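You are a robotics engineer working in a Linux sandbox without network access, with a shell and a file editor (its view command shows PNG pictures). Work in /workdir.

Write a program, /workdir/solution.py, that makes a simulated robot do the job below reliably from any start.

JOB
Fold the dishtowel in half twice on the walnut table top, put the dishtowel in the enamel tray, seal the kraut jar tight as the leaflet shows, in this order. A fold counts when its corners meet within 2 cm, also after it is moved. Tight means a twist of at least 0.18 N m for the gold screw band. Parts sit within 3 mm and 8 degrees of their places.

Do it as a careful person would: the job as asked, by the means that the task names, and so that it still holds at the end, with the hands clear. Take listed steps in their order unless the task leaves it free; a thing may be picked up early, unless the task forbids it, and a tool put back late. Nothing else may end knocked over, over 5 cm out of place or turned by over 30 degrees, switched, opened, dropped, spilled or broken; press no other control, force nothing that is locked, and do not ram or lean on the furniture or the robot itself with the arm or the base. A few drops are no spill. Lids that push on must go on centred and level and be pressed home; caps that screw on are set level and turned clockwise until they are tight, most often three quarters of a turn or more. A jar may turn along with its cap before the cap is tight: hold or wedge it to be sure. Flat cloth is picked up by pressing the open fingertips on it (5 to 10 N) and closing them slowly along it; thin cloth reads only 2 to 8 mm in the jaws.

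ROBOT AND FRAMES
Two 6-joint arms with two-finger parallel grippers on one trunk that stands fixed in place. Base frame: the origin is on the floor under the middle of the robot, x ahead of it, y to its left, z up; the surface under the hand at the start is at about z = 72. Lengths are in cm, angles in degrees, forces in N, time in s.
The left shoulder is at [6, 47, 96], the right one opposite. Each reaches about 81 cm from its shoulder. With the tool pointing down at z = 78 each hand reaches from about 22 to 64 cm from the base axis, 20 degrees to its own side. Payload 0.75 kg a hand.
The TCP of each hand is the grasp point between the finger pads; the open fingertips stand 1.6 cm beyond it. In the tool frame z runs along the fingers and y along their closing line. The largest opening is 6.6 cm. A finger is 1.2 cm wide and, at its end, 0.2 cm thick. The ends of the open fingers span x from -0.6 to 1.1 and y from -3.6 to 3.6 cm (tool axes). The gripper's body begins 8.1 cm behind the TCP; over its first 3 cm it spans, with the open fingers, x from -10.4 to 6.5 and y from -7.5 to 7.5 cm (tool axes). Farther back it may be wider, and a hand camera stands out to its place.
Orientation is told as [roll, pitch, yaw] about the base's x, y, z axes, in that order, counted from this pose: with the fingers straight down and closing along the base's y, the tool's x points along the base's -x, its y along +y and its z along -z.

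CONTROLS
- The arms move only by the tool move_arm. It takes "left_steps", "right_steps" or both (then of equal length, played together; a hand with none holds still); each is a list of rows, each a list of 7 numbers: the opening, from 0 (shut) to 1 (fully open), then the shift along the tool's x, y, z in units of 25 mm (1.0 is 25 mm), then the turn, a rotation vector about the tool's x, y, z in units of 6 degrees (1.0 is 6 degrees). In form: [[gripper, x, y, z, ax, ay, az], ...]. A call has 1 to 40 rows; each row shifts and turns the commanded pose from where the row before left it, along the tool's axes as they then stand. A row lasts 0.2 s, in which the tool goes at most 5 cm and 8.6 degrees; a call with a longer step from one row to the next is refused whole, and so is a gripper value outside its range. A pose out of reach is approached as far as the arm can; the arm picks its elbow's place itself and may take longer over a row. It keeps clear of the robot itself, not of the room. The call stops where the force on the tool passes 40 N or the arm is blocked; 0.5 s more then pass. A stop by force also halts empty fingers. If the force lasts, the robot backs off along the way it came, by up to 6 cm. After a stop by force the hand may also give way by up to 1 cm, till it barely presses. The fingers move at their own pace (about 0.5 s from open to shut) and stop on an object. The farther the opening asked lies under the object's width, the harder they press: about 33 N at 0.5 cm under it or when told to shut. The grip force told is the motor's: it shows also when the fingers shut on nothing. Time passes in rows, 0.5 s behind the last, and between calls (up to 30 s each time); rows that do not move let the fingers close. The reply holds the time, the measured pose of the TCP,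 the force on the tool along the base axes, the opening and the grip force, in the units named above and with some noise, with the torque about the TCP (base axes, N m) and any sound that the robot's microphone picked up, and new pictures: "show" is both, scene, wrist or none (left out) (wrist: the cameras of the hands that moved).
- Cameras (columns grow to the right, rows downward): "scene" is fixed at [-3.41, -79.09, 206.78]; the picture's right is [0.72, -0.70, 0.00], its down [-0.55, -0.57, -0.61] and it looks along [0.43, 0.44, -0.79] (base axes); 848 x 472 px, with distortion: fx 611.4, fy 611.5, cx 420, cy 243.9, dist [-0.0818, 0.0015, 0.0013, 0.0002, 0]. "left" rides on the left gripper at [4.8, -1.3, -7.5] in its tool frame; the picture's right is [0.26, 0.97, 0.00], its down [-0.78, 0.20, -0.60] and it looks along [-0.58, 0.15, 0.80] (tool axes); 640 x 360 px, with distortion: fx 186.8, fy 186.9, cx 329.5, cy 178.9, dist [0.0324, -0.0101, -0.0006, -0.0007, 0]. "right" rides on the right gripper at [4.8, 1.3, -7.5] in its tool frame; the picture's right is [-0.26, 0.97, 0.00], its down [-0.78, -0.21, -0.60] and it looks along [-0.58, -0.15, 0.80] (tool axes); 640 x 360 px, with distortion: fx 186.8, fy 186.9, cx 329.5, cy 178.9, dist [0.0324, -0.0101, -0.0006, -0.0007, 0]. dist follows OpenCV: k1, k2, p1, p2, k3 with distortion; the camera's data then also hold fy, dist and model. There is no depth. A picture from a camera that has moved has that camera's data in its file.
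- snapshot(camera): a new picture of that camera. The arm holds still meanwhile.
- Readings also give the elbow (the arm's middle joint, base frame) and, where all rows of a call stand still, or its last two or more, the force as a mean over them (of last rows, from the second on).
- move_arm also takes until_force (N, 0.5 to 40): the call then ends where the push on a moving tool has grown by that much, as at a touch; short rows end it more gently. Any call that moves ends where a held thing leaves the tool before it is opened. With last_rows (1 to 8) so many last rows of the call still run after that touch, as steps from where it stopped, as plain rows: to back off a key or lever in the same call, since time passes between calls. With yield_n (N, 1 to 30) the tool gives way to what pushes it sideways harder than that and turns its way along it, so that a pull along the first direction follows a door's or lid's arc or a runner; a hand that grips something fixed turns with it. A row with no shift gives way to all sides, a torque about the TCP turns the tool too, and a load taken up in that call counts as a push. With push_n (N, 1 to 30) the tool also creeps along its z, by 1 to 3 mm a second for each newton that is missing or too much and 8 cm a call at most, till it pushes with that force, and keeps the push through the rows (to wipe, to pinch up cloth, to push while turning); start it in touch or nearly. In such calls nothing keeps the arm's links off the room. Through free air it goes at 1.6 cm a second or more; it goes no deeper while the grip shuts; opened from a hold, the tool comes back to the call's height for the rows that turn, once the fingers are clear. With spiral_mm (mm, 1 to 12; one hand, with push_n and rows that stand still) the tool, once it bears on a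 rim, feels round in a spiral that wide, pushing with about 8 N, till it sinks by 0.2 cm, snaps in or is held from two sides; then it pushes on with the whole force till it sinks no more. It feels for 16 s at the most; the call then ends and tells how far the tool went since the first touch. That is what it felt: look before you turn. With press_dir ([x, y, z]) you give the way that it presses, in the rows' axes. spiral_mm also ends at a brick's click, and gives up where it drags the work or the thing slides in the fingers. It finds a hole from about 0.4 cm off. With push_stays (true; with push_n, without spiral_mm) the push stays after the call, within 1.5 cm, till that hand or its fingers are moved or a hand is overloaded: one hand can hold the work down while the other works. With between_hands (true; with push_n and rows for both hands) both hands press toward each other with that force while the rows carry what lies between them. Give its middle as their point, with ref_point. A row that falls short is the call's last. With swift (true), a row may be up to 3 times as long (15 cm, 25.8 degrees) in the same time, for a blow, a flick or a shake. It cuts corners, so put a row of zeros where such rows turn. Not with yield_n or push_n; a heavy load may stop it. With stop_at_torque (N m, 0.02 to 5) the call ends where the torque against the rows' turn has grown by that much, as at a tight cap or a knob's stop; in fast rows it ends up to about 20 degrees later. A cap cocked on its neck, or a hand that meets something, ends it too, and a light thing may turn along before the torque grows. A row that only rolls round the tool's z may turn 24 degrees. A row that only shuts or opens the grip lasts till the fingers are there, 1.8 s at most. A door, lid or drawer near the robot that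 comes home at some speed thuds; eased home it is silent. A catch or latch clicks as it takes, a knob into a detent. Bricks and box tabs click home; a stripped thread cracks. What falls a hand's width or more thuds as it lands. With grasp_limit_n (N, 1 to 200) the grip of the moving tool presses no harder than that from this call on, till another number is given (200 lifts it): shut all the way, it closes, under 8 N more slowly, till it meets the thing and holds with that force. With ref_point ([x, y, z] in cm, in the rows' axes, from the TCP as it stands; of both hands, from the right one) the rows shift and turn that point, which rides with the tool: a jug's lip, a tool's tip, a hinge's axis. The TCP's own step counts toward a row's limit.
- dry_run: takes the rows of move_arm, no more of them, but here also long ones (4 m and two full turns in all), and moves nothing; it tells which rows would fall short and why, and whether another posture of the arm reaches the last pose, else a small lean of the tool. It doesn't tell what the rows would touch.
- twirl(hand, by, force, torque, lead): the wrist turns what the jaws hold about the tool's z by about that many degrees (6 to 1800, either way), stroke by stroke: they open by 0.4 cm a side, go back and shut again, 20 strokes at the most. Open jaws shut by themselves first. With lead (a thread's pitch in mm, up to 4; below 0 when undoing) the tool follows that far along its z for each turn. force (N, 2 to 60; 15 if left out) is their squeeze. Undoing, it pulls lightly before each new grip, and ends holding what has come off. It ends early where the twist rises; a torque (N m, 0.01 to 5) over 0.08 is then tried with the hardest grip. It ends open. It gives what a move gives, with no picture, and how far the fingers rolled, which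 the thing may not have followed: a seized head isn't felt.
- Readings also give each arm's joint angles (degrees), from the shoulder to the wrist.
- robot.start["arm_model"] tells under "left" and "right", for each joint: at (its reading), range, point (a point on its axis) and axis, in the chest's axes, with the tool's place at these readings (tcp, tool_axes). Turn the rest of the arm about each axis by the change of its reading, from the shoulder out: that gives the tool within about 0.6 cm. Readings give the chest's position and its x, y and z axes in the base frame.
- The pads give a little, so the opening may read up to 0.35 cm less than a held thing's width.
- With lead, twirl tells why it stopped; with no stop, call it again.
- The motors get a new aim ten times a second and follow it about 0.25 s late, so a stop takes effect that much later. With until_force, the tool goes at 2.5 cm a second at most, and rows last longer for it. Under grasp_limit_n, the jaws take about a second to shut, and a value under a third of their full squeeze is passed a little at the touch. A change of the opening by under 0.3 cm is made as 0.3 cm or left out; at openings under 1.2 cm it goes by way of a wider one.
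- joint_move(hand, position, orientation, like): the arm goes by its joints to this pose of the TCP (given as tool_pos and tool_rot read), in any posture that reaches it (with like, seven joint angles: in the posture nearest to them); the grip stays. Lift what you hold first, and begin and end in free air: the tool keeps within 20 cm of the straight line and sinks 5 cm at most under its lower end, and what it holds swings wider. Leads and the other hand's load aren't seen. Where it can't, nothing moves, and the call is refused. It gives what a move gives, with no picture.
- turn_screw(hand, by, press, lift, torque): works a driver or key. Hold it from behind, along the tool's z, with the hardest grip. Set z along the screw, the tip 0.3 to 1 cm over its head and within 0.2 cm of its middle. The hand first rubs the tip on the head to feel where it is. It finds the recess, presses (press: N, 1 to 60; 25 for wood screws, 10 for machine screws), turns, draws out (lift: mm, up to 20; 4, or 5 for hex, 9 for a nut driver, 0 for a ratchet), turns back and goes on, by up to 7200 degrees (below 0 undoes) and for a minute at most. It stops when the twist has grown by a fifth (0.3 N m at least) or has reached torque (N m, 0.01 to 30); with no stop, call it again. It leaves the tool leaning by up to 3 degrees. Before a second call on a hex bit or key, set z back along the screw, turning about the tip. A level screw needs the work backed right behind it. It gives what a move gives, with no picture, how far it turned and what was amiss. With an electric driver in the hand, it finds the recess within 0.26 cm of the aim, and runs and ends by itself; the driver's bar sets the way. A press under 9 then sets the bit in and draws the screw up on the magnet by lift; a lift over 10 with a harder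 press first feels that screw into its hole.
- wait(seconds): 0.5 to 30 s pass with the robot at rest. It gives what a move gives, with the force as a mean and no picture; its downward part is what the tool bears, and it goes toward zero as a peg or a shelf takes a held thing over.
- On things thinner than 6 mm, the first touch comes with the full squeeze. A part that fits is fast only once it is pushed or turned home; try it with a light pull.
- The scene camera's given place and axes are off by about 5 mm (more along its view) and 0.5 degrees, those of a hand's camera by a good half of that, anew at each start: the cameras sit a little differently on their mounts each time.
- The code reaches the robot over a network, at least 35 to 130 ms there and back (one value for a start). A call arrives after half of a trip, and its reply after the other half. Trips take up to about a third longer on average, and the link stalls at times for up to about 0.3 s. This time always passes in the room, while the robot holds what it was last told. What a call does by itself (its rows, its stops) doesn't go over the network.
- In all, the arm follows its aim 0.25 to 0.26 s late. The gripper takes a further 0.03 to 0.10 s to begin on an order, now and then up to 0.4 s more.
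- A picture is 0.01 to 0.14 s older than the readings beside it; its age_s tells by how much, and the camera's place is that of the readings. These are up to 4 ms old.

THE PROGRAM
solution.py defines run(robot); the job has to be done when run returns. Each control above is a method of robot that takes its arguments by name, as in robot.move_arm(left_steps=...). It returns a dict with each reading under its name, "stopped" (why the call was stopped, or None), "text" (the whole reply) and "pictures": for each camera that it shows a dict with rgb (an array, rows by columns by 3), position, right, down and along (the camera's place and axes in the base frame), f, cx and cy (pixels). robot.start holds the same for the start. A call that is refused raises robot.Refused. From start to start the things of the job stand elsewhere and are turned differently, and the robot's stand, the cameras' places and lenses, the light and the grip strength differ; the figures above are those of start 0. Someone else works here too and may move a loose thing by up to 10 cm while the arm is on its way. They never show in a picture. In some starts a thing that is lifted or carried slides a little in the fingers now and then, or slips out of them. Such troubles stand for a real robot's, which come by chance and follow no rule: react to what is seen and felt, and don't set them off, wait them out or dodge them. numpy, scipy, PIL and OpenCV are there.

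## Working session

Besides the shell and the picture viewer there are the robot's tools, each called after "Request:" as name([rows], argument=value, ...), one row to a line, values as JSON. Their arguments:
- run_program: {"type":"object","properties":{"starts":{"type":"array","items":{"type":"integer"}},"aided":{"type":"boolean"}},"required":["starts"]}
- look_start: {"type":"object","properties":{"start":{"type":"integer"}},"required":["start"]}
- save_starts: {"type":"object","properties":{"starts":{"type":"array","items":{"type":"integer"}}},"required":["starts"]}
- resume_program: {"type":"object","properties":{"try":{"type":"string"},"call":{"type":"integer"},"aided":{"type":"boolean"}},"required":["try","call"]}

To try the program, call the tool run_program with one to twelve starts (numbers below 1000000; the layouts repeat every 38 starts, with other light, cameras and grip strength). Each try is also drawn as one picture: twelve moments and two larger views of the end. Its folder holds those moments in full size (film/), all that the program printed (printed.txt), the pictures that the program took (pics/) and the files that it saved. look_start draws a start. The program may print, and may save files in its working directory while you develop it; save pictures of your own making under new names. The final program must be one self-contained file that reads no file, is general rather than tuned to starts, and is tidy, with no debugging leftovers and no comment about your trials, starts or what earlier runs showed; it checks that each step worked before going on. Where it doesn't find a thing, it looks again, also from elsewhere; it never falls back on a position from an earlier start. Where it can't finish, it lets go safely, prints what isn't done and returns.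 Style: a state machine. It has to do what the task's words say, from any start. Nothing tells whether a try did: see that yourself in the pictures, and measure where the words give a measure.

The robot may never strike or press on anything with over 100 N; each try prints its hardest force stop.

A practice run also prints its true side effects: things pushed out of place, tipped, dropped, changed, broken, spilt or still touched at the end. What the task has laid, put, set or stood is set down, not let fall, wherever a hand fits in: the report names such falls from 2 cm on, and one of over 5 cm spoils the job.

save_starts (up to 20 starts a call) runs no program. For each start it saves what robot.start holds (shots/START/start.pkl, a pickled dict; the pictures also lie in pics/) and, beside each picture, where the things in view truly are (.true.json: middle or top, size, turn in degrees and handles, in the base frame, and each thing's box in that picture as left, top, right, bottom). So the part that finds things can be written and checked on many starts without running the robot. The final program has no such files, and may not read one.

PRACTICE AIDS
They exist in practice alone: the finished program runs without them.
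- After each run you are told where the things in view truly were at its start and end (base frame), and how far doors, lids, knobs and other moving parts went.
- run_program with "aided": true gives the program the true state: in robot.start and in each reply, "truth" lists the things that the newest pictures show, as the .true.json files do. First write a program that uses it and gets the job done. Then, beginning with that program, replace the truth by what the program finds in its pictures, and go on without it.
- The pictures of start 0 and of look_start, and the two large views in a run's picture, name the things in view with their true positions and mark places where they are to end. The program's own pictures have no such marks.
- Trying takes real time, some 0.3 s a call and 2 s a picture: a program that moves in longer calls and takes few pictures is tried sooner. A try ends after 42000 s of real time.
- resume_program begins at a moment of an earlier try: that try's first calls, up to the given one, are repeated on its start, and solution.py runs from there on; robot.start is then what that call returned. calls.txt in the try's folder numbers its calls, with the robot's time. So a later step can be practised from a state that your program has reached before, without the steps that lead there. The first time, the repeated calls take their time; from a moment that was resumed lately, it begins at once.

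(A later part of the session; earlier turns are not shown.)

```bash
cd /workdir; cat src/e_scene.py src/f_hand.py
```

```text
# ---------------------------------------------------------------- the scene

HAND_BOXES = (      # rail, camera stand, camera and wrist, by opposite corners in the tool's frame
    ((-3, -8, -11.5), (3, 8, -7.7)), ((-10.9, -2.6, -13), (-3, 2.6, -8)),
    ((3, -3.2, -10.5), (6.7, 3.2, -6.4)), ((-3.5, -3.5, -23), (3.5, 3.5, -17)))
PARTS_AREA = (18, 0), (82, 66)
SURE = 0.45     # merit from which a body counts as seen


@functools.cache
def hand_points(opening):
    """Points on the hand in the tool's frame, and the gap that each has to keep."""
    body = []
    for low, high in HAND_BOXES:
        ticks = [np.linspace(a, b, int((b - a) / 2) + 2) for a, b in zip(low, high)]
        points = np.stack(np.meshgrid(*ticks), -1).reshape(-1, 3)
        body.append(points[np.any((points == low) | (points == high), 1)])
    finger = np.vstack([np.linspace(a, b, 4, endpoint=False) for a, b in zip(FINGER_SECTIONS, FINGER_SECTIONS[1:])])
    finger = np.concatenate([finger, (finger + np.roll(finger, 1, 1)) / 2]).reshape(-1, 3) + Y * opening / 2
    points = np.vstack([finger, finger * [1, -1, 1]] + body)
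    return points, np.interp(points[:, 2], [-6, FINGER], [0.8, 0.15])


class Box:
    def __init__(self, middle, size, axes=np.eye(3)):
        self.middle, self.half, self.axes = np.array(middle, float), np.array(size) / 2, axes

    def size(self):
        return norm(self.half)

    def distance(self, points):
        return box_distance(np.abs((points - self.middle) @ self.axes) - self.half)


def find_rectangle(views, material, size, z, area):
    """Middle, axes and contrast of the patch of a material that is most like a rectangle of this size."""
    points = grid(*area, 0.5, z)
    likeness = from_above(views, points, material)[0]
    span = np.ceil(np.hypot(*size) / 2) + 3
    offsets, found = grid((-span, -span), (span + 0.1, span + 0.1), 0.5, 0), []
    for heading in range(-90, 90, 2):
        beyond = (np.abs(offsets @ turn(UP * heading))[..., :2] - np.divide(size, 2)).max(-1)
        weights = np.clip(-2 * beyond, -1, 1) * np.exp(-np.abs(beyond) / 3) * (beyond < 3)
        weights /= np.where(weights > 0, weights.clip(0).sum(), (-weights).clip(0).sum())
        contrast = cv2.filter2D(likeness, -1, weights, borderType=cv2.BORDER_CONSTANT)
        found.append((points.reshape(-1, 3)[contrast.argmax()], turn(UP * heading), contrast.max()))
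    return max(found, key=lambda rectangle: rectangle[2])


def find_leaflet(features):
    """Boxes round the leaning leaflet and its foot, from the features that lie in its plane."""
    points = features[np.all((features > (52, -50, TABLE + 2)) & (features < (98, 50, TABLE + 27)), 1)]
    if len(points) < 12:
        raise Trouble("the leaflet is not to be seen")
    a, b, c = points[np.random.default_rng(0).integers(len(points), size=(3, 400))]
    normals = unit(np.cross(b - a, c - a))
    near = np.abs(normals @ points.T - np.sum(normals * a, 1)[:, None]) < 0.5
    points = points[near[np.argmax(near.sum(1) * (np.abs(normals[:, 0]) > 0.7))]]
    normal = np.linalg.svd(points - points.mean(0))[2][2]
    axes = turn(UP * bearing(normal * np.sign(normal[0])))
    sheet = axes @ turn(Y * 30)
    edges = np.percentile(points @ sheet[:, 1], (1, 99))
    middle = sheet @ [np.median(points @ sheet[:, 0]), edges.mean(), 0]
    middle += sheet[:, 2] * (TABLE + 13.5 - middle[2]) / sheet[2, 2]
    width = 44 + abs(edges[1] - edges[0] - 40)
    return {"leaflet": Box(middle, (1.5, width, 32), sheet),
            "leaflet foot": Box(at_height(middle + 2 * axes[:, 0], TABLE), (21, width, 2), axes)}


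class Scene:
    """Where the things are."""

    def __init__(self):
        self.bodies = {}
        self.boxes = {"trunk": Box((0, 0, 41), (35, 200, 83))}

    def others(self):
        return list(self.bodies.values())

    def gaps(self, points, without=()):
        """How far each point is from the nearest thing."""
        middle, gaps = points.mean(0), np.full(len(points), 12.0)
        span = norm(points - middle).max() + 4
        for name, thing in (self.bodies | self.boxes).items():
            if name not in without and norm(thing.middle - middle) < span + thing.size():
                gaps = np.minimum(gaps, thing.distance(points))
        return gaps

    def room(self, pose, opening, without=(), load=None):
        """The room that a hand and its load have to spare at a pose."""
        points, needs = hand_points(round(opening, 1))
        points = points @ pose[1].T + pose[0]
        if (over_table := np.min(points[:, 2] - TABLE - needs + needs.min())) < 0:
            return over_table
        room = np.min(self.gaps(points, without) - needs)
        return min(room, self.gaps(load.carried(pose).hull(), without).min()) if load else room

    def search(self, name, views, area=PARTS_AREA, least=SURE - 0.15):
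        """Look for a body in an area of the table and note it if it is there. Returns whether it is."""
        others = [body for body in self.others() if body.name != name]
        fits = [identify(name, spot, views, others) for spot in likely_spots(name, views, *area, 3)]
        for fit in fits:
            fit.merit -= 0.3 * any(body.distance(fit.middle) < 0 and body.merit > fit.merit for body in others)
        best = max(fits, key=lambda fit: fit.merit, default=None)
        if best and best.merit > least:
            self.bodies[name] = best
            return True
        return False

    def add_board(self, views):
        middle, axes, contrast = find_rectangle(views, "board", (19, 8), TABLE + 1, PARTS_AREA)
        if contrast < 0.15:
            raise Trouble("the parts board is not to be seen")
        gasket = self.bodies.get("gasket")
        along = axes[:, 0] * (np.sign((gasket.foot - middle) @ axes[:, 0]) if gasket else 1)
        for name, shift, size in (("board", 0, (19.4, 8.4, 2)), ("peg", 6, (4.2, 4.2, 5.2)),
                                  ("bung holder", -0.7, (2.2, 2.2, 4)), ("chamber holder", -6.3, (2.8, 2.8, 6))):
            self.boxes[name] = Box(at_height(middle + shift * along, TABLE), size, axes)

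    def add_tray(self, views):
        middle, axes, contrast = find_rectangle(views, "lid", (27, 22), TABLE + 2.5, ((20, -72), (84, -8)))
        if contrast < 0.08:
            raise Trouble("the tray is not to be seen")
        self.boxes["tray"] = Box(at_height(middle, TABLE), (27, 22, 5), axes)

    def mind_hand(self, pose):
        """Count the hand that holds still among the things."""
        for k, (low, high) in enumerate(HAND_BOXES + (((-2, -5.5, -8), (2, 5.5, FINGER)),)):
            self.boxes[f"hand {k}"] = Box(pose[0] + pose[1] @ np.add(low, high) / 2, np.subtract(high, low) + 1, pose[1])


# ---------------------------------------------------------------- handling the round things

GRIPS = {       # radius, the stretch of the body's height that the fingertips may take, and the force
    "jar": (2.55, 10.2, 11.2, 200), "weight": (0.475, 0.95, 2.0, 20), "gasket": (2.55, 0.13, 0.4, 14),
    "lid": (1.19, 1.1, 2.0, 20), "band": (2.88, 0.5, 1.5, 200), "bung": (1.1, 1.15, 1.6, 12),
    "chamber": (1.6, 2.0, 3.6, 16), "bell": (0.95, 2.2, 2.7, 10), "cap": (1.9, 0.4, 1.2, 14),
}
OVERVIEW = ((33, 18), (31, 36), (35, 53), (52, 53), (66, 47), (49, 35), (64, 28), (50, 16))


def grip_opening(name):
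    return min(2 * GRIPS[name][0] + 1.4, JAWS)


def nominal_load(name, slant):
    """A body in the frame of a tool that grips it at this angle to its axis."""
    _, low, high, _ = GRIPS[name]
    axis = UP @ tool_axes(0, slant)
    height = (low + high) / 2 + ((high - low) / 2 - 0.62 * abs(axis[0])) * axis[2]
    beyond = (UP - axis * axis[2]) * 0.55 / max(abs(axis[0]), 0.5)
    return Body(name, FINGER * UP - beyond - axis * height, axis)


def bringing(load, target, axes):
    """The tool pose, turned as little as can be from these axes, that has its load at a target."""
    axes = swing(axes @ load.axis, target.axis) @ axes
    return target.foot - axes @ load.foot, axes


class Handler:
    """Moves the hands among the things, and the round things with the left hand."""

    def __init__(self, rig, scene):
        self.rig, self.scene, self.arm = rig, scene, rig.left
        self.load = None        # the body in the left hand, in the tool's frame

    def load_of(self, arm):
        return self.load if arm is self.arm else None

    def plan_for(self, arm):
        self.scene.mind_hand(next(other for other in self.rig.arms if other is not arm).goal)

    def hopping(self, way, margins, openings, load):
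        """The poses of a way, raised where they would have less room than the margins."""
        lifts, steps = np.zeros(len(way)), np.arange(len(way))
        for k in steps:
            while lifts[k] < 20:
                lack = margins[k] - min(self.scene.room(raised(way[k], lifts[k]), width, load=load) for width in openings)
                if lack <= 0:
                    break
                lifts[k] += max(lack, 0.5)
        lifts = np.max(lifts - 2.0 * np.maximum(np.abs(steps - steps[:, None]) - 1, 0), 1)
        return [raised(step, lift) for step, lift in zip(way, lifts)]

    def travel(self, arm, pose, opening=None, look=False):
        """Take a hand to a pose, over whatever is in the way."""
        self.plan_for(arm)
        start, opening = arm.goal, arm.opening if opening is None else opening
        load = self.load_of(arm)
        count = int(max(norm(pose[0] - start[0]) / 2.7, arm.turn_to(pose) / 6.4)) + 1
        way, arm.goal = [start] + arm.path(pose, count), start
        margins = [min(1.5, *(norm(p[:2] - end[:2]) / 2 + norm(turn_of(axes.T @ r)) / 12 - 0.3 for end, axes in (start, pose)))
                   for p, r in way]
        way = self.hopping(way, margins, [arm.width] if load else [arm.width, opening], load)
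        for position, axes in way[1:-1]:
            position -= unit(at_height(position - arm.shoulder, 0)) * max(0, 3 - arm.stretch(position, axes))
        way = way[int(way[0][0][2] == start[0][2]):] + [pose] * int(way[-1][0][2] > pose[0][2] + 0.01)
        plans = {arm: [(*step, opening) for step in way]}
        return self.rig.move_and_look(plans, speed=20)[0] if look else self.rig.move(plans, speed=20, still=1)

    def viewpoint(self, arm, spot, distance, steep, heading):
        """A pose that sees a spot, as near as can be to this angle from the vertical and this heading."""
        self.plan_for(arm)
        sight = unit((1.8, 0, FINGER) - arm.mount[0])
        options = itertools.product(range(-180, 180, 15), range(-45, 46, 15), (0, 4, 8))
        for spin, lean, more in sorted(options, key=lambda o: abs(o[0]) / 4 + abs(o[1]) + 4 * o[2]):
            axes = tool_axes(heading + spin, steep + lean - angle(sight, UP))
            pose = spot - axes @ (arm.mount[0] + sight * (distance + more)), axes
            if arm.stretch(*pose) > 4 and self.scene.room(pose, JAWS, load=self.load_of(arm)) > 1.5 and arm.reaches(*pose):
                return pose
        raise Trouble("there is no way to look at " + str(spot.round()))

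    def look_at(self, arm, *sight):
        return self.travel(arm, self.viewpoint(arm, *sight), None if self.load_of(arm) else JAWS, look=True)

    def overview(self):
        return [self.look_at(self.arm, np.array([x, y, TABLE]), 27, 5, 100 if x > 45 else 60) for x, y in OVERVIEW]

    def inspect(self, name):
        """Look at a body from close by, and search for it if it is not where it was."""
        last = self.scene.bodies.get(name)
        for distance, span in ((16, 2), (25, 14)) * bool(last):
            heading = bearing(last.middle - self.arm.shoulder)
            views = [self.look_at(self.arm, last.middle, distance, 22, heading + spin) for spin in (60, -15)]
            if self.scene.search(name, views, (last.middle - span - 6, last.middle + span + 6), SURE):
                return self.scene.bodies[name]
        self.scene.bodies.pop(name, None)
        if self.scene.search(name, self.overview()):
            raise Trouble(f"the {name} is somewhere else")
        raise Trouble(f"the {name} is not to be found")

    def strain(self, load, pose):
        """By how much the arm is too straight: there its friction reads as a force that stops it."""
        return max(0, (11 if load.name == "jar" else 5.5) - self.arm.stretch(*pose))

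    def best_pose(self, load, target, heading, without=()):
        """A roomy and reachable tool pose that has a load at a target, near a heading; or None."""
        self.plan_for(self.arm)
        frame = turn(UP * bearing(target.axis)) @ turn(Y * target.lean)
        opening, options = grip_opening(load.name), []
        for spin in range(0, 360, 12):
            pose = bringing(load, target, frame @ tool_axes(spin) @ swing(load.axis, -UP))
            if angle(pose[1][:, 2], -UP) < 62 and abs(pose[1][2, 1]) < 0.3 and self.arm.stretch(*pose) > 2.5:
                room = min(self.scene.room(raised(pose, lift), opening, (load.name, *without)) for lift in (0, 4))
                cost = abs(wrap(bearing(np.cross(pose[1][:, 1], UP)) - heading)) / 90 - 3 * min(room, 0.6)
                cost += self.strain(load, pose) / 4
                options += [(cost, pose)] * bool(room > 0)
        return next((pose for _, pose in sorted(options, key=lambda option: option[0])
                     if self.arm.reaches(*pose) and self.arm.reaches(*raised(pose, 4))), None)

    def grasps(self, body, limit=180, without=("peg",)):
        """Ways to pick a body up, as pairs of the load that it makes and the tool's pose; the best first."""
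        found = []
        for slant in sorted({*range(-180, 181, 10), -15, -5, 5, 15}):
            if abs(slant) <= limit and abs(abs(slant) - body.lean) <= 50:
                load = nominal_load(body.name, slant)
                if pose := self.best_pose(load, body, bearing(body.middle - self.arm.shoulder) + 30, without):
                    found.append((abs(slant) + 7 * self.strain(load, pose), load, pose))
        return [grasp[1:] for grasp in sorted(found, key=lambda grasp: grasp[0])]

    def pick(self, load, pose):
        """Pick a body up and hold it just clear of where it was."""
        rig, arm, name = self.rig, self.arm, load.name
        body, (radius, _, _, force) = self.scene.bodies[name], GRIPS[name]
        hover = body.hull()[:, 2].max() + 1.2 - (pose[0] + FINGER * pose[1][:, 2])[2]
        view = self.travel(arm, raised(pose, hover), grip_opening(name), look=True)
        others, slack = self.scene.others(), (1, 1, 0.08) + ((1, 1, 5) if 12 < body.lean < 168 else (0.1, 0.1, 0.1))
        body = body.aligned([view], others, 0.8).fitted([view], others, slack)
        log('low look', describe(body)) #DEV
        if body.merit < SURE - 0.3 * (name == "jar"):
            raise Trouble(f"the {name} is no longer there")
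        pose = bringing(load, body, pose[1])
        rig.move({arm: [raised(pose, hover - 0.6)]}, speed=6, still=1)
        rig.settle([arm], 0.15, 2)
        rig.move({arm: [pose]}, speed=5, still=1)
        rig.settle([arm], 0.08, 3)
        load = body.seen_from(arm.pose)
        log('at grasp', round(arm.error(), 2), load.foot, arm.force) #DEV
        rig.grip([arm], 0, 0, grasp_limit_n=force)
        log('gripped', arm.width) #DEV
        if not radius < arm.width < 2 * radius + 0.3:
            self.release(name)
            raise Trouble(f"the {name} is not in the fingers")
        self.load = load.moved(-Y * load.middle[1])
        del self.scene.bodies[name]

    def held(self):
        return self.load.carried(self.arm.pose)

    def measure_load(self, views, base=()):
        """Fit the load to the views; it may have slid in the fingers."""
        name, frame, others = self.load.name, self.arm.pose[1], self.scene.others()
        fit = self.held().fitted(views, others, (0.1, 0.1, 0.1, 0.5, 1.5, 0.5), (3, 2, 2, 1.5, 1.5), frame)
        if fit.merit < 0.75:
            guesses = [self.held().moved(0, turn(frame[:, 1] * lean)).aligned(views, others, 1.0, frame[:, [0, 2, 1]])
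                       for lean in (0, -8, 8, -18, 18)]
            slid = max(guesses, key=lambda guess: guess.merit).fitted(views, others, (0.5, 0.1, 0.5, 1, 8, 1), frame=frame)
            fit = slid if slid.merit > fit.merit + 0.06 else fit
        self.load = fit.seen_from(self.arm.pose)
        log('load', self.load.foot, self.load.axis, 'merit', round(fit.merit, 2), 'w', self.arm.width, describe(fit)) #DEV
        if self.arm.width < GRIPS[name][0]:
            raise Trouble(f"the {name} has slipped out")

    def release(self, name, gap=1.2):
        """Open the fingers and draw the hand up."""
        opening = min(max(self.arm.width, 2 * GRIPS[name][0]) + gap, JAWS)
        if self.load:
            self.scene.bodies[name], self.load = self.held(), None
        self.rig.grip([self.arm], opening, opening)
        self.rig.move({self.arm: [raised(self.arm.pose, 1.0)]}, speed=4, free=False)
        self.rig.move({self.arm: [raised(self.arm.goal, 3.5)]}, speed=8, still=1)

    def free_spots(self, name, avoid):
        """Places on the table within easy reach and away from a point, the best first."""
        spots = grid((self.scene.near_edge + 4, 12), (58, 56), 2.0, TABLE + 0.5).reshape(-1, 3)
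        gaps = self.scene.gaps(spots, (name,))
        reach, last = norm((spots - self.arm.shoulder)[:, :2]), self.scene.bodies[name].middle
        cost = 0.05 * norm(spots - last) + np.maximum(7 - gaps, 0) + 0.3 * np.maximum(np.abs(reach - 42) - 7, 0)
        cost += 0.6 * np.maximum(16 - norm(spots - avoid), 0)
        return spots[np.argsort(cost)[:9:3]]

    def relay(self, body, leans, avoid):
        """Put a body down at a handier place, with the first of these leans that can be had."""
        grasps, spots = self.grasps(body), self.free_spots(body.name, avoid)
        for lean, (load, pose), spot, spin in itertools.product(leans, grasps, spots, (0, 180, 90, -90)):
            heading = bearing(spot - self.arm.shoulder)
            target = Body(body.name, spot, turn(np.cross(UP, toward(heading + spin)) * lean) @ UP).resting(TABLE)
            if (lean or not spin) and abs(angle(load.axis, -UP) - lean) < 50 and (down := self.best_pose(load, target, heading)):
                self.pick(load, pose)
                return self.put_down(target, down[1])
        raise Trouble(f"there is no way to move the {body.name}")

    def lift(self):
        self.measure_load(self.rig.move_and_look({self.arm: [raised(self.arm.goal, 1.8)]}, speed=5))

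    def put_down(self, target, axes):
        self.lift()
        self.measure_load([self.travel(self.arm, raised(bringing(self.load, target, axes), 1.5), look=True)])
        pose = bringing(self.load, target, axes)
        self.rig.move({self.arm: [raised(pose, 0.3)]}, speed=5, still=1)
        self.rig.settle([self.arm], 0.1, 2)
        self.rig.move({self.arm: [(*raised(pose, -0.1), None, -UP)]}, speed=3, free=False, still=1)
        self.release(target.name)

    def jar_route(self):
        """Points along a way among the things to a place where both hands can work at the jar."""
        jar = self.scene.bodies["jar"]
        points = grid((self.scene.near_edge + 6, -8), (78, 50), 1.0, TABLE + 1.2)
        index, points = np.arange(points[..., 0].size).reshape(points.shape[:2]), points.reshape(-1, 3)
        gaps = self.scene.gaps(points, ("jar",)) - jar.radius
        reach = norm((points - self.arm.shoulder)[:, :2])
        toll = np.interp(gaps, (0.3, 0.7, 2), (40, 6, 1)) + np.interp(reach, (58, 70, 74), (0, 2, 200))
        a, b = np.hstack([[index[:-1, 1:-1].ravel(), np.roll(index, (-i, -j), (0, 1))[:-1, 1:-1].ravel()]
                          for i, j in ((0, 1), (1, 0), (1, 1), (1, -1))])
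        graph = sparse.csr_matrix(((toll[a] + toll[b]) / 2 * norm(points[a] - points[b]), (a, b)), (len(points),) * 2)
        way, previous = sparse.csgraph.dijkstra(graph, False, norm(points - jar.foot).argmin(), True)
        cost = (0.03 * way + np.maximum(reach - 49, 0) ** 2 / 4 + np.maximum(8 - gaps, 0) ** 2 / 3 + 0.3 * np.maximum(points[:, 0] - 46, 0)
                + 0.5 * np.maximum(norm((points - self.rig.right.shoulder)[:, :2]) - 72, 0))
        route = [cost.argmin()]
        while previous[route[0]] >= 0:
            route.insert(0, previous[route[0]])
        return ndimage.uniform_filter1d(np.vstack([jar.foot, points[route]]), 3, 0, mode="nearest")

    def move_jar(self):
        rig, arm, jar = self.rig, self.arm, self.inspect("jar")
        route = self.jar_route()
        for name in PARTS:
            if name in self.scene.bodies and norm((self.scene.bodies[name].middle - route[-1])[:2]) < 11 and name != "gasket":
                self.relay(self.inspect(name), (0, 90), route[-1])
        route = self.jar_route()
        log('route', route[0], route[-1], len(route)) #DEV
        for load, pose in self.grasps(jar, 50):
            way = [bringing(load, Body("jar", at_height(point, jar.foot[2])), pose[1]) for point in route[::-2][::-1]]
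            if all(arm.reaches(*raised(step, 4)) and self.scene.room(step, JAWS, ("jar",)) > 0.5 for step in way):
                break
        else:
            raise Trouble("there is no way to move the jar")
        self.pick(load, pose)
        down = at_height(way[-1][0], arm.goal[0][2]), arm.goal[1]
        way = [(at_height(position, down[0][2] + 0.7), down[1]) for position, _ in [arm.goal] + way]
        way = [(*step, None, 6 * UP) for step in self.hopping(way, [0.4] * len(way), [arm.width], self.load)]
        log('jar lifts', max(w[0][2] for w in way) - down[0][2]) #DEV
        rig.move({arm: way[:1]}, speed=3, free=False, still=1)
        log('jar up', arm.pose[0] - arm.goal[0]) #DEV
        rig.move({arm: way[1:]}, speed=9, free=False, still=1)
        log('jar there', arm.pose[0] - arm.goal[0], arm.width, arm.force) #DEV
        rig.move({arm: [(*down, None, -UP)]}, speed=2, free=False, still=2)
        self.release("jar")
```

```bash
cd /workdir; cat src/g_seal.py dev/harness.py dev/z1.py
```

```text
# ---------------------------------------------------------------- sealing the jar

SEATS = {       # what a part goes on, the height over that one's foot where it enters, how far it is led in, where it ends
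    "weight": ("jar", 11.5, 2.3, 9.2), "gasket": ("jar", 11.5, 0, 11.2), "lid": ("jar", 11.5, 0, 11.15),
    "band": ("lid", 0.9, 1.0, -0.75), "bung": ("lid", 2.0, 1.0, 1.0), "chamber": ("bung", 1.9, 1.5, 0.35),
    "bell": ("chamber", 5.1, 2.1, 2.3), "cap": ("chamber", 5.1, 0.6, 4.3),
}
TIGHT = 0.24        # N m, with a margin over what the leaflet asks for


class Sealer:
    """Fits the parts to the jar with the left hand, while the right hand's camera watches from the side."""

    def __init__(self, handler):
        self.handler, self.rig, self.scene, self.arm = handler, handler.rig, handler.scene, handler.arm
        self.stack = ["jar"]                # the jar and what is fitted to it
        self.side_shift = np.zeros(3)       # by how much the two arms disagree at the jar
        self.turned, self.idle_twist = 0, None

    @property
    def part(self):
        return PARTS[len(self.stack) - 1]

    def landmarks(self):
        return [self.scene.bodies[name] for name in self.stack if name not in ("weight", "bell")]

    def occluders(self):
        return self.scene.others() + ([self.handler.held()] if self.handler.load else [])

    def shift_stack(self, shift):
        for name in {*self.stack, *PARTS[len(self.stack) - 1:][:1]} & set(self.scene.bodies):
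            if name in self.stack or self.scene.bodies[name].foot[2] > TABLE + 8:
                self.scene.bodies[name] = self.scene.bodies[name].moved(shift)

    def target(self, height):
        return Body(self.part, self.scene.bodies[SEATS[self.part][0]].at(height))

    def height(self):
        return self.handler.held().foot[2] - self.target(0).foot[2]

    def holding(self, height):
        return bringing(self.handler.load, self.target(height), self.arm.goal[1])

    def upright(self, point, spin):
        """The pose of a vertical tool with its fingertips at a point."""
        return point + UP * FINGER, tool_axes(bearing(point - self.arm.shoulder) + spin)

    def take_post(self, distance):
        right, spot = self.rig.right, self.scene.bodies["jar"].at(13)
        pose = self.handler.viewpoint(right, spot, distance, 76, bearing(spot - right.shoulder) + 25)
        if norm(pose[0] - right.goal[0]) > 2:
            self.handler.travel(right, pose, JAWS)

    def look_down(self):
        """Two views from opposite sides, in which the camera's own errors cancel."""
        jar, load = self.scene.bodies["jar"], self.handler.load
        top = max(body.at(body.height)[2] for body in self.scene.others() if norm((body.foot - jar.foot)[:2]) < 3)
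        pose = self.upright(at_height(jar.foot, top + 3.4 + (load.foot[2] - FINGER if load else 0)), 60)
        views = [self.handler.travel(self.arm, pose, None if load else JAWS, look=True)]
        self.rig.roll(self.arm, 180)
        views.append(self.rig.look(self.arm))
        self.rig.roll(self.arm, -180)
        for view in views * bool(load):
            view.mask(load.carried(view.tool).hull())
        return views

    def locate(self):
        """Find out exactly where the jar and what is on it stand. Returns the views."""
        for _ in range(3):
            before, views = self.scene.bodies["jar"], self.look_down()
            for span in (3.2, 0.6, 0.15):
                shift, merit = best_shift(self.landmarks(), views, self.scene.others(), span)
                self.shift_stack(shift)
            jar = self.scene.bodies["jar"]
            log('locate', jar.foot - before.foot, round(merit, 2), describe(jar)) #DEV
            if merit < 0.3:
                try:
                    before = self.handler.inspect("jar")
                finally:
                    found, self.scene.bodies["jar"] = self.scene.bodies.get("jar", jar), jar
                    self.shift_stack(at_height(found.foot - jar.foot, 0))
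            elif norm(jar.foot - before.foot) < 1.0:
                for body in self.landmarks()[-2:]:
                    lean = 3 if body.name == "chamber" else 0.1
                    self.scene.bodies[body.name] = body.fitted(views, self.scene.others(), (0.2, 0.2, 0.03, lean, lean, 0.1), (2, 2, 1.5))
                return views
        raise Trouble("the jar does not keep its place")

    def side_view(self):
        """The right hand's view, made to agree with the left hand on where the jar is."""
        self.take_post(25)
        side = self.rig.look(self.rig.right)
        side.eye = side.eye + self.side_shift
        side.mask_finger(self.arm.pose, self.arm.width, np.sign((side.eye - self.arm.pose[0]) @ self.arm.pose[1][:, 1]))
        for span in (0.6, 0.12):
            shift, merit = best_shift(self.landmarks(), [side], self.occluders(), span, side.axes)
            side.eye, self.side_shift = side.eye - shift, self.side_shift - shift
        log('side', self.side_shift, round(merit, 2)) #DEV
        return side

    def fetch(self):
        handler, name = self.handler, self.part
        self.take_post(36)
        for _ in range(3):
            body = self.scene.bodies.get(name)
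            on_jar = body and body.foot[2] > TABLE + 8
            body = body if on_jar else handler.inspect(name)
            log('inspected', describe(body)) #DEV
            limit = {"weight": 0, "band": 0, "gasket": 40, "chamber": 60}.get(name, 60 if body.lean > 30 else 20)
            heading = bearing(self.target(0).foot - self.arm.shoulder) + (155 if name == "band" else 40)
            for load, pose in handler.grasps(body, limit, self.stack if on_jar else ("peg",) * (name == "gasket")):
                if over := handler.best_pose(load, self.target(SEATS[name][1]), heading, self.stack):
                    handler.pick(load, pose)
                    handler.lift()
                    return handler.travel(self.arm, bringing(handler.load, self.target(SEATS[name][1] + 1.6), over[1]))
            handler.relay(body, (0, 90) if body.lean < 120 else (90, 100), self.scene.bodies["jar"].foot)
        raise Trouble(f"the {name} cannot be taken as it lies")

    def line_up(self, afresh):
        """Hold the part just over its place, having made sure that the jar is still there."""
        rig, arm, handler, entry = self.rig, self.arm, self.handler, SEATS[self.part][1]
        axes = arm.goal[1]
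        for _ in range(2):
            if afresh:
                self.locate()
                handler.travel(arm, bringing(handler.load, self.target(entry + 1.6), axes))
            self.take_post(25)
            above = rig.move_and_look({arm: [self.holding(entry + 0.8)]}, speed=4)[0]
            shift, merit = best_shift(self.landmarks(), [above], self.occluders(), 1.2)
            before, side = self.side_shift, self.side_view()
            log('still there', shift, round(merit, 2), self.side_shift - before) #DEV
            keep(self, [above, side], self.scene.bodies[SEATS[self.part][0]]) #DEV
            if afresh or (norm(shift) < 0.45 and merit > 0.15 and norm(self.side_shift - before) < 0.3):
                break
            afresh = True
        handler.measure_load([above, side])
        rig.move({arm: [self.holding(entry + 0.25)]}, speed=3, still=1)
        rig.settle([arm], 0.05, 4)

    def insert(self):
        """Lower the part onto its place and stir it about until it sinks in."""
        rig, arm, handler = self.rig, self.arm, self.handler
        _, entry, depth, _ = SEATS[self.part]
        st = lambda tag: log(tag, handler.held().foot - self.target(entry).foot, arm.force, true_offset(self.part)) #DEV
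        st('over') #DEV
        pose = self.holding(entry - min(depth, 0.25))
        rig.move({arm: [pose, (*pose, None, -UP * 1.5 * bool(depth))]}, speed=2, free=False, still=2)
        st('down') #DEV
        if not depth:
            return
        for k, radius in enumerate(np.linspace(0.25, 0.7, 7)):
            if self.height() < entry - 0.2:
                break
            foot = handler.held().foot
            rig.play({arm: arm.stirring_rows(foot, 0.7 * at_height(self.target(0).foot - foot, 0), radius, 137 * k)})
            st(f'stir {radius:.2f}') #DEV
        if self.height() < entry - 0.2:
            pose = at_height(arm.pose[0], self.holding(entry - depth)[0][2]), arm.goal[1]
            rig.move({arm: [pose, (*pose, None, -UP * (1.5 if self.part in ("weight", "bell") else 4))]}, speed=2, free=False, still=2)
            st('sunk') #DEV
        if self.height() > entry - max(0.3, depth - 0.45):
            raise Trouble(f"the {self.part} does not go in")

    def let_go(self):
        """Release the part, which is then taken to lie in its place."""
        off = at_height(self.handler.held().foot - self.target(0).foot, 0)
        self.rig.move({self.arm: [(self.arm.pose[0], self.arm.goal[1])]}, speed=2, free=False, still=1)
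        self.handler.release(self.part, 0.6 if self.part == "weight" else 1.2)
        if self.part == "band":
            self.shift_stack(off)
        self.scene.bodies[self.part] = self.target(SEATS[self.part][3])
        log('let go', true_offset(self.part)) #DEV

    def twist(self, degrees, pace, push):
        """Turn the band while pressing the jar to the table. Returns the twist beyond that of running free."""
        rig, arm = self.rig, self.arm
        rig.move({arm: [(arm.pose[0] - 0.2 * UP, arm.goal[1], None, -UP * push)]}, speed=2, free=False, still=1, may_stop=True)
        before, height = arm.q[5], arm.pose[0][2]
        rig.roll(arm, degrees, pace, stop_at_torque=TIGHT + 0.1)
        self.turned += abs(arm.q[5] - before)
        if self.idle_twist is None:
            self.idle_twist = np.clip(arm.torque[2], 0.05, 0.2)
        log('twist', degrees, push, round(arm.q[5]), round(arm.pose[0][2] - height, 2), round(self.height(), 2), arm.torque, arm.force, TAP.T['gold screw band']['yaw'], TAP.T['kraut jar']['yaw'], true_offset('band')) #DEV
        if self.height() < -1.55 or arm.width < 5:
            raise Trouble("the fingers have slid on the band")
        return TIGHT if rig.stopped and "torque" in rig.stopped else arm.torque[2] - self.idle_twist

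    def screw(self):
        """One stroke of screwing the band on. Returns whether it is tight."""
        rig, arm, handler = self.rig, self.arm, self.handler
        if not handler.load:
            band = self.scene.bodies["band"]
            self.scene.bodies["band"] = band = band.moved(UP * max(0.6 - self.turned / 850, 0))
            rig.roll(arm, min(arm.q[5] - 155, -1))
            handler.pick(nominal_load("band", 0), self.upright(band.at(0.5), 155))
            self.shift_stack(at_height(handler.held().foot - self.target(0).foot, 0))
        tight = False
        while arm.q[5] > -140 and not tight:
            if self.twist(min(arm.q[5] + 160, 60 if self.turned > 300 else 110), 15, 6) > 0.09 or self.turned > 620:
                for push in (12, 15, 18):
                    if tight := arm.q[5] > -150 and self.twist(15, 4, push) >= TIGHT:
                        break
        self.let_go()
        return tight and self.turned > 240

    def centre(self):
        """Squeeze the part together with the neck, which is just as wide, so that it drops into place."""
        rig, arm, jar = self.rig, self.arm, self.scene.bodies["jar"]
        rig.move({arm: [(*self.upright(jar.at(14.5), 60), JAWS)]}, still=1)
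        for spin in (60, 0, -60):
            rig.move({arm: [self.upright(jar.at(10.4), spin)]}, speed=10, still=1)
            rig.grip([arm], 0, 0, grasp_limit_n=14)
            rig.grip([arm], JAWS)
        rig.move({arm: [raised(arm.goal, 4)]}, speed=10)
        log('centred', true_offset(self.part)) #DEV

    def press_home(self, body, most):
        """Push a part in with the fingertips on its top. Returns whether it was heard to snap."""
        rig, arm = self.rig, self.arm
        pose, heard = self.upright(body.at(body.height), 60), False
        rig.move({arm: [(*raised(pose, 3), 1.0 * (body.name != "chamber")), raised(pose, 1.2)]}, speed=8, still=1)
        rig.settle([arm], 0.08, 3)
        for push in range(2, most + 1, 4):
            reply = rig.move({arm: [(*pose, None, -UP * push)]}, speed=3, free=False, still=2, may_stop=True)
            log('push', push, arm.pose[0] - pose[0], arm.force, true_offset(self.part)) #DEV
            if (heard := "heard" in reply) or rig.stopped or arm.force[2] > 34:
                break
        rig.move({arm: [(arm.pose[0], pose[1]), raised(pose, 3)]}, speed=6, free=False)
        return heard

    def examine(self):
        """The part as it is seen to lie on the jar, and how far that is from its place."""
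        views = self.locate() + [self.side_view()]
        keep(self, views[1:], self.scene.bodies[SEATS[self.part][0]]) #DEV
        others, place = self.scene.others(), self.target(SEATS[self.part][3])
        body = place.aligned(views[:2], others, 1.0).aligned(views, others, 0.6, np.eye(3)[:, [2, 0, 1]])
        body = body.fitted(views, others, (0.2, 0.2, 0.2, 3, 3, 3))
        log('examined', body.middle - place.middle, describe(body), true_offset(self.part)) #DEV
        return body, body.middle - place.middle

    def finish(self):
        """Check that the part is in its place, and help it there if it is not."""
        name, home = self.part, self.part != "cap"
        for _ in range(3):
            body, off = self.examine()
            if name != "weight" and body.merit < 0.25:
                del self.scene.bodies[name]
                raise Trouble(f"the {name} is not on the jar")
            placed = name == "weight" or (norm(off[:2]) < (0.4 if name == "bell" else 0.25) and abs(off[2]) < 0.35 and body.lean < 7)
            if placed and home:
                if name != "weight":
                    self.scene.bodies[name] = body if name == "chamber" else Body(name, at_height(body.foot, body.foot[2] - off[2]))
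                return self.stack.append(name)
            self.scene.bodies[name] = body
            if name in ("gasket", "lid"):
                self.centre()
            elif name in ("bung", "chamber", "cap") and norm(off[:2]) < 0.5 and body.lean < 15:
                home = self.press_home(body, 26 if name == "cap" else 6) or home or self.arm.force[2] > 30
            else:
                break
        raise Trouble(f"the {name} does not sit right")


# ================================================================ DEV HARNESS
import os, pickle, time, traceback
np.set_printoptions(precision=2, suppress=True, linewidth=200)
START = int(os.getcwd().split("start")[-1].split("_")[0]) if "start" in os.getcwd() else -1
LOGF = open('log.txt', 'w') if START >= 0 else None
NAMES=dict(weight='stoneware pickle weight',gasket='orange jar gasket',lid='white airlock lid',band='gold screw band',bung='black rubber bung',chamber='clear airlock chamber',bell='green airlock bell',cap='red airlock cap',jar='kraut jar',board='airlock parts board',tray='enamel tray',towel='dishtowel',leaflet='kraut jar leaflet',table='walnut table top')
class Tap:
    def __init__(s, r): s.r = r; s.start = r.start; s.Refused = r.Refused; s.log = [('start', {}, r.start, None)]; s.last = r.start; s.T = {}; s.rig = None; s.up(r.start); s.kept = []
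    def up(s, r):
        for t in r.get('truth') or []: s.T[t['name']] = t
    def __getattr__(s, n):
        def f(**k):
            r = getattr(s.r, n)(**k); s.up(r)
            s.log.append((n, k, r, [(a.aim.copy(), a.goal, a.band.copy()) for a in s.rig.arms] if s.rig else None))
            if 'time_s' in r: s.last = r
            if r.get('stopped'): log('   STOP', r['stopped'][:150])
            for key in r:
                if 'out of reach' in key: log('   SHORT', key[:10], str(r[key])[:200])
                if any(w in key for w in ('sound', 'heard', 'click', 'microphone')): log('   SOUND', key, r[key])
            return r
        return f
TAP = None
def log(*a):
    if LOGF: print(f"[{len(TAP.log)-1} t{TAP.last['time_s']:.0f}]" if TAP else '', *a, file=LOGF, flush=True)
def describe(b):
    t = TAP.T.get(NAMES.get(b.name))
    return f"{b.name} {b.middle.round(1)} lean {b.lean:.0f} m{b.merit:.2f}" + (f" err {b.middle - t['centre']} T{t['tilt']}" if t else '')
def true_offset(n):
    t, j = TAP.T.get(NAMES[n]), TAP.T.get('kraut jar')
    return t and j and f"{np.subtract(t['centre'], j['centre'])[:2]} z{t['foot_top_z'][0] - 72:.1f} T{t['tilt']}"
def keep(sealer, views, base):
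    h = sealer.handler
    TAP.kept.append((len(TAP.log) - 1, sealer.part, base.name, [(v.arm.name, v.eye.copy()) for v in views], {n: (b.foot, b.axis) for n, b in h.scene.bodies.items()}, h.load and (h.held().foot, h.held().axis)))
def cached_calibration(rig, force=False):
    f = f'/workdir/dev/cal/{START}.v2'
    if os.path.exists(f) and not force:
        cal, features, tray = pickle.load(open(f, 'rb')); views = []
        for a, c in zip(rig.arms, cal): a.offsets, a.sag, a.mount, a.white = c
    else:
        views = survey(rig); features = calibrate(rig.arms, views)
        for a in rig.arms: balance_white(a, views)
        s = Scene(); s.add_tray(views); tray = s.boxes['tray']; tray = tray.middle, tray.half * 2, tray.axes
        pickle.dump(([(a.offsets, a.sag, a.mount, a.white) for a in rig.arms], features, tray), open(f, 'wb'))
    pickle.dump([(a.offsets, a.sag, a.mount) for a in rig.arms], open('cal.pkl', 'wb'))
    for a in rig.arms: a.goal = a.pose
    scene = Scene(); scene.boxes |= find_leaflet(features); scene.boxes['tray'] = Box(*tray)
    return scene, views
def run(robot):
    global TAP
    TAP = Tap(robot)
    try: experiment(TAP)
    except Exception: log(traceback.format_exc()); print(traceback.format_exc()[-300:])
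    finally: pickle.dump(TAP.log, open('log.pkl', 'wb')); pickle.dump(TAP.kept, open('kept.pkl', 'wb'))
def new_rig(tap):
    tap.rig = Rig(tap); return tap.rig
PUSH,TORQUE={0:(12,.3),3:(16,.3),6:(16,.5),4:(20,.4)}.get(START,(16,.35))
def dump_towel(rig,h,views):
    R=rig.right; c,A,k=find_rectangle(views,'towel',(30,40),72.2,((15,-40),(75,35))); h.scene.near_edge=c[0]-17
    p=at_height(c+[-2,-14,0],TABLE+.2+FINGER); B=tool_axes(90,0); tray=h.scene.boxes['tray'].middle
    h.travel(R,(p+UP*3,B),6)
    for k in range(3):
        rig.move({R:[(p,B,6),(p,B,None,-UP*10)]},speed=5,free=False,still=1); rig.grip([R],4,2,0,0); rig.move({R:[(p+UP*3,B)]},speed=6,free=False,may_stop=True)
        if R.width>.1: break
    q=np.array([min(tray[0],50),tray[1]-6,84]); rig.move({R:[(p+[0,-8,8],B),(q,B),(q+[0,-8,-2],B)]},free=False,may_stop=True); rig.grip([R],JAWS); rig.move({R:[(np.array([36,-30,95.]),tool_axes(60,20))]})
def start_job(tap):
    rig=new_rig(tap); scene,views=cached_calibration(rig); h=Handler(rig,scene); L,R=rig.arms
    rig.move({R:[(np.array([34,-24,96.]),tool_axes(45,10))]})
    views=h.overview()
    for n in ['jar']+PARTS: log(describe(scene.bodies[n]) if scene.search(n,views) else 'MISSING '+n)
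    scene.add_board(views); log('board',scene.boxes['board'].middle,tap.T.get(NAMES['board'],{}).get('centre'))
    return rig,scene,h,views
def experiment(tap):
    rig,scene,h,views=start_job(tap); L,R=rig.arms
    views=views+[h.look_at(R,np.array([45,-8,72.]),32,10,60)]
    dump_towel(rig,h,views)
    for k in range(4):
        try: h.move_jar(); break
        except Trouble as e:
            log('TROUBLE',e); h.release('jar')
    s=Sealer(h); s.measure_stack(s.look_down())
    for n in PARTS:
        log('=====',n)
        for k in range(3):
            try: s.fit(n); break
            except Trouble as e:
                log('TROUBLE',e)
                if h.load:
                    if L.width>.3: raise
                    h.load=None; scene.search(n,h.overview())
        else: return
```

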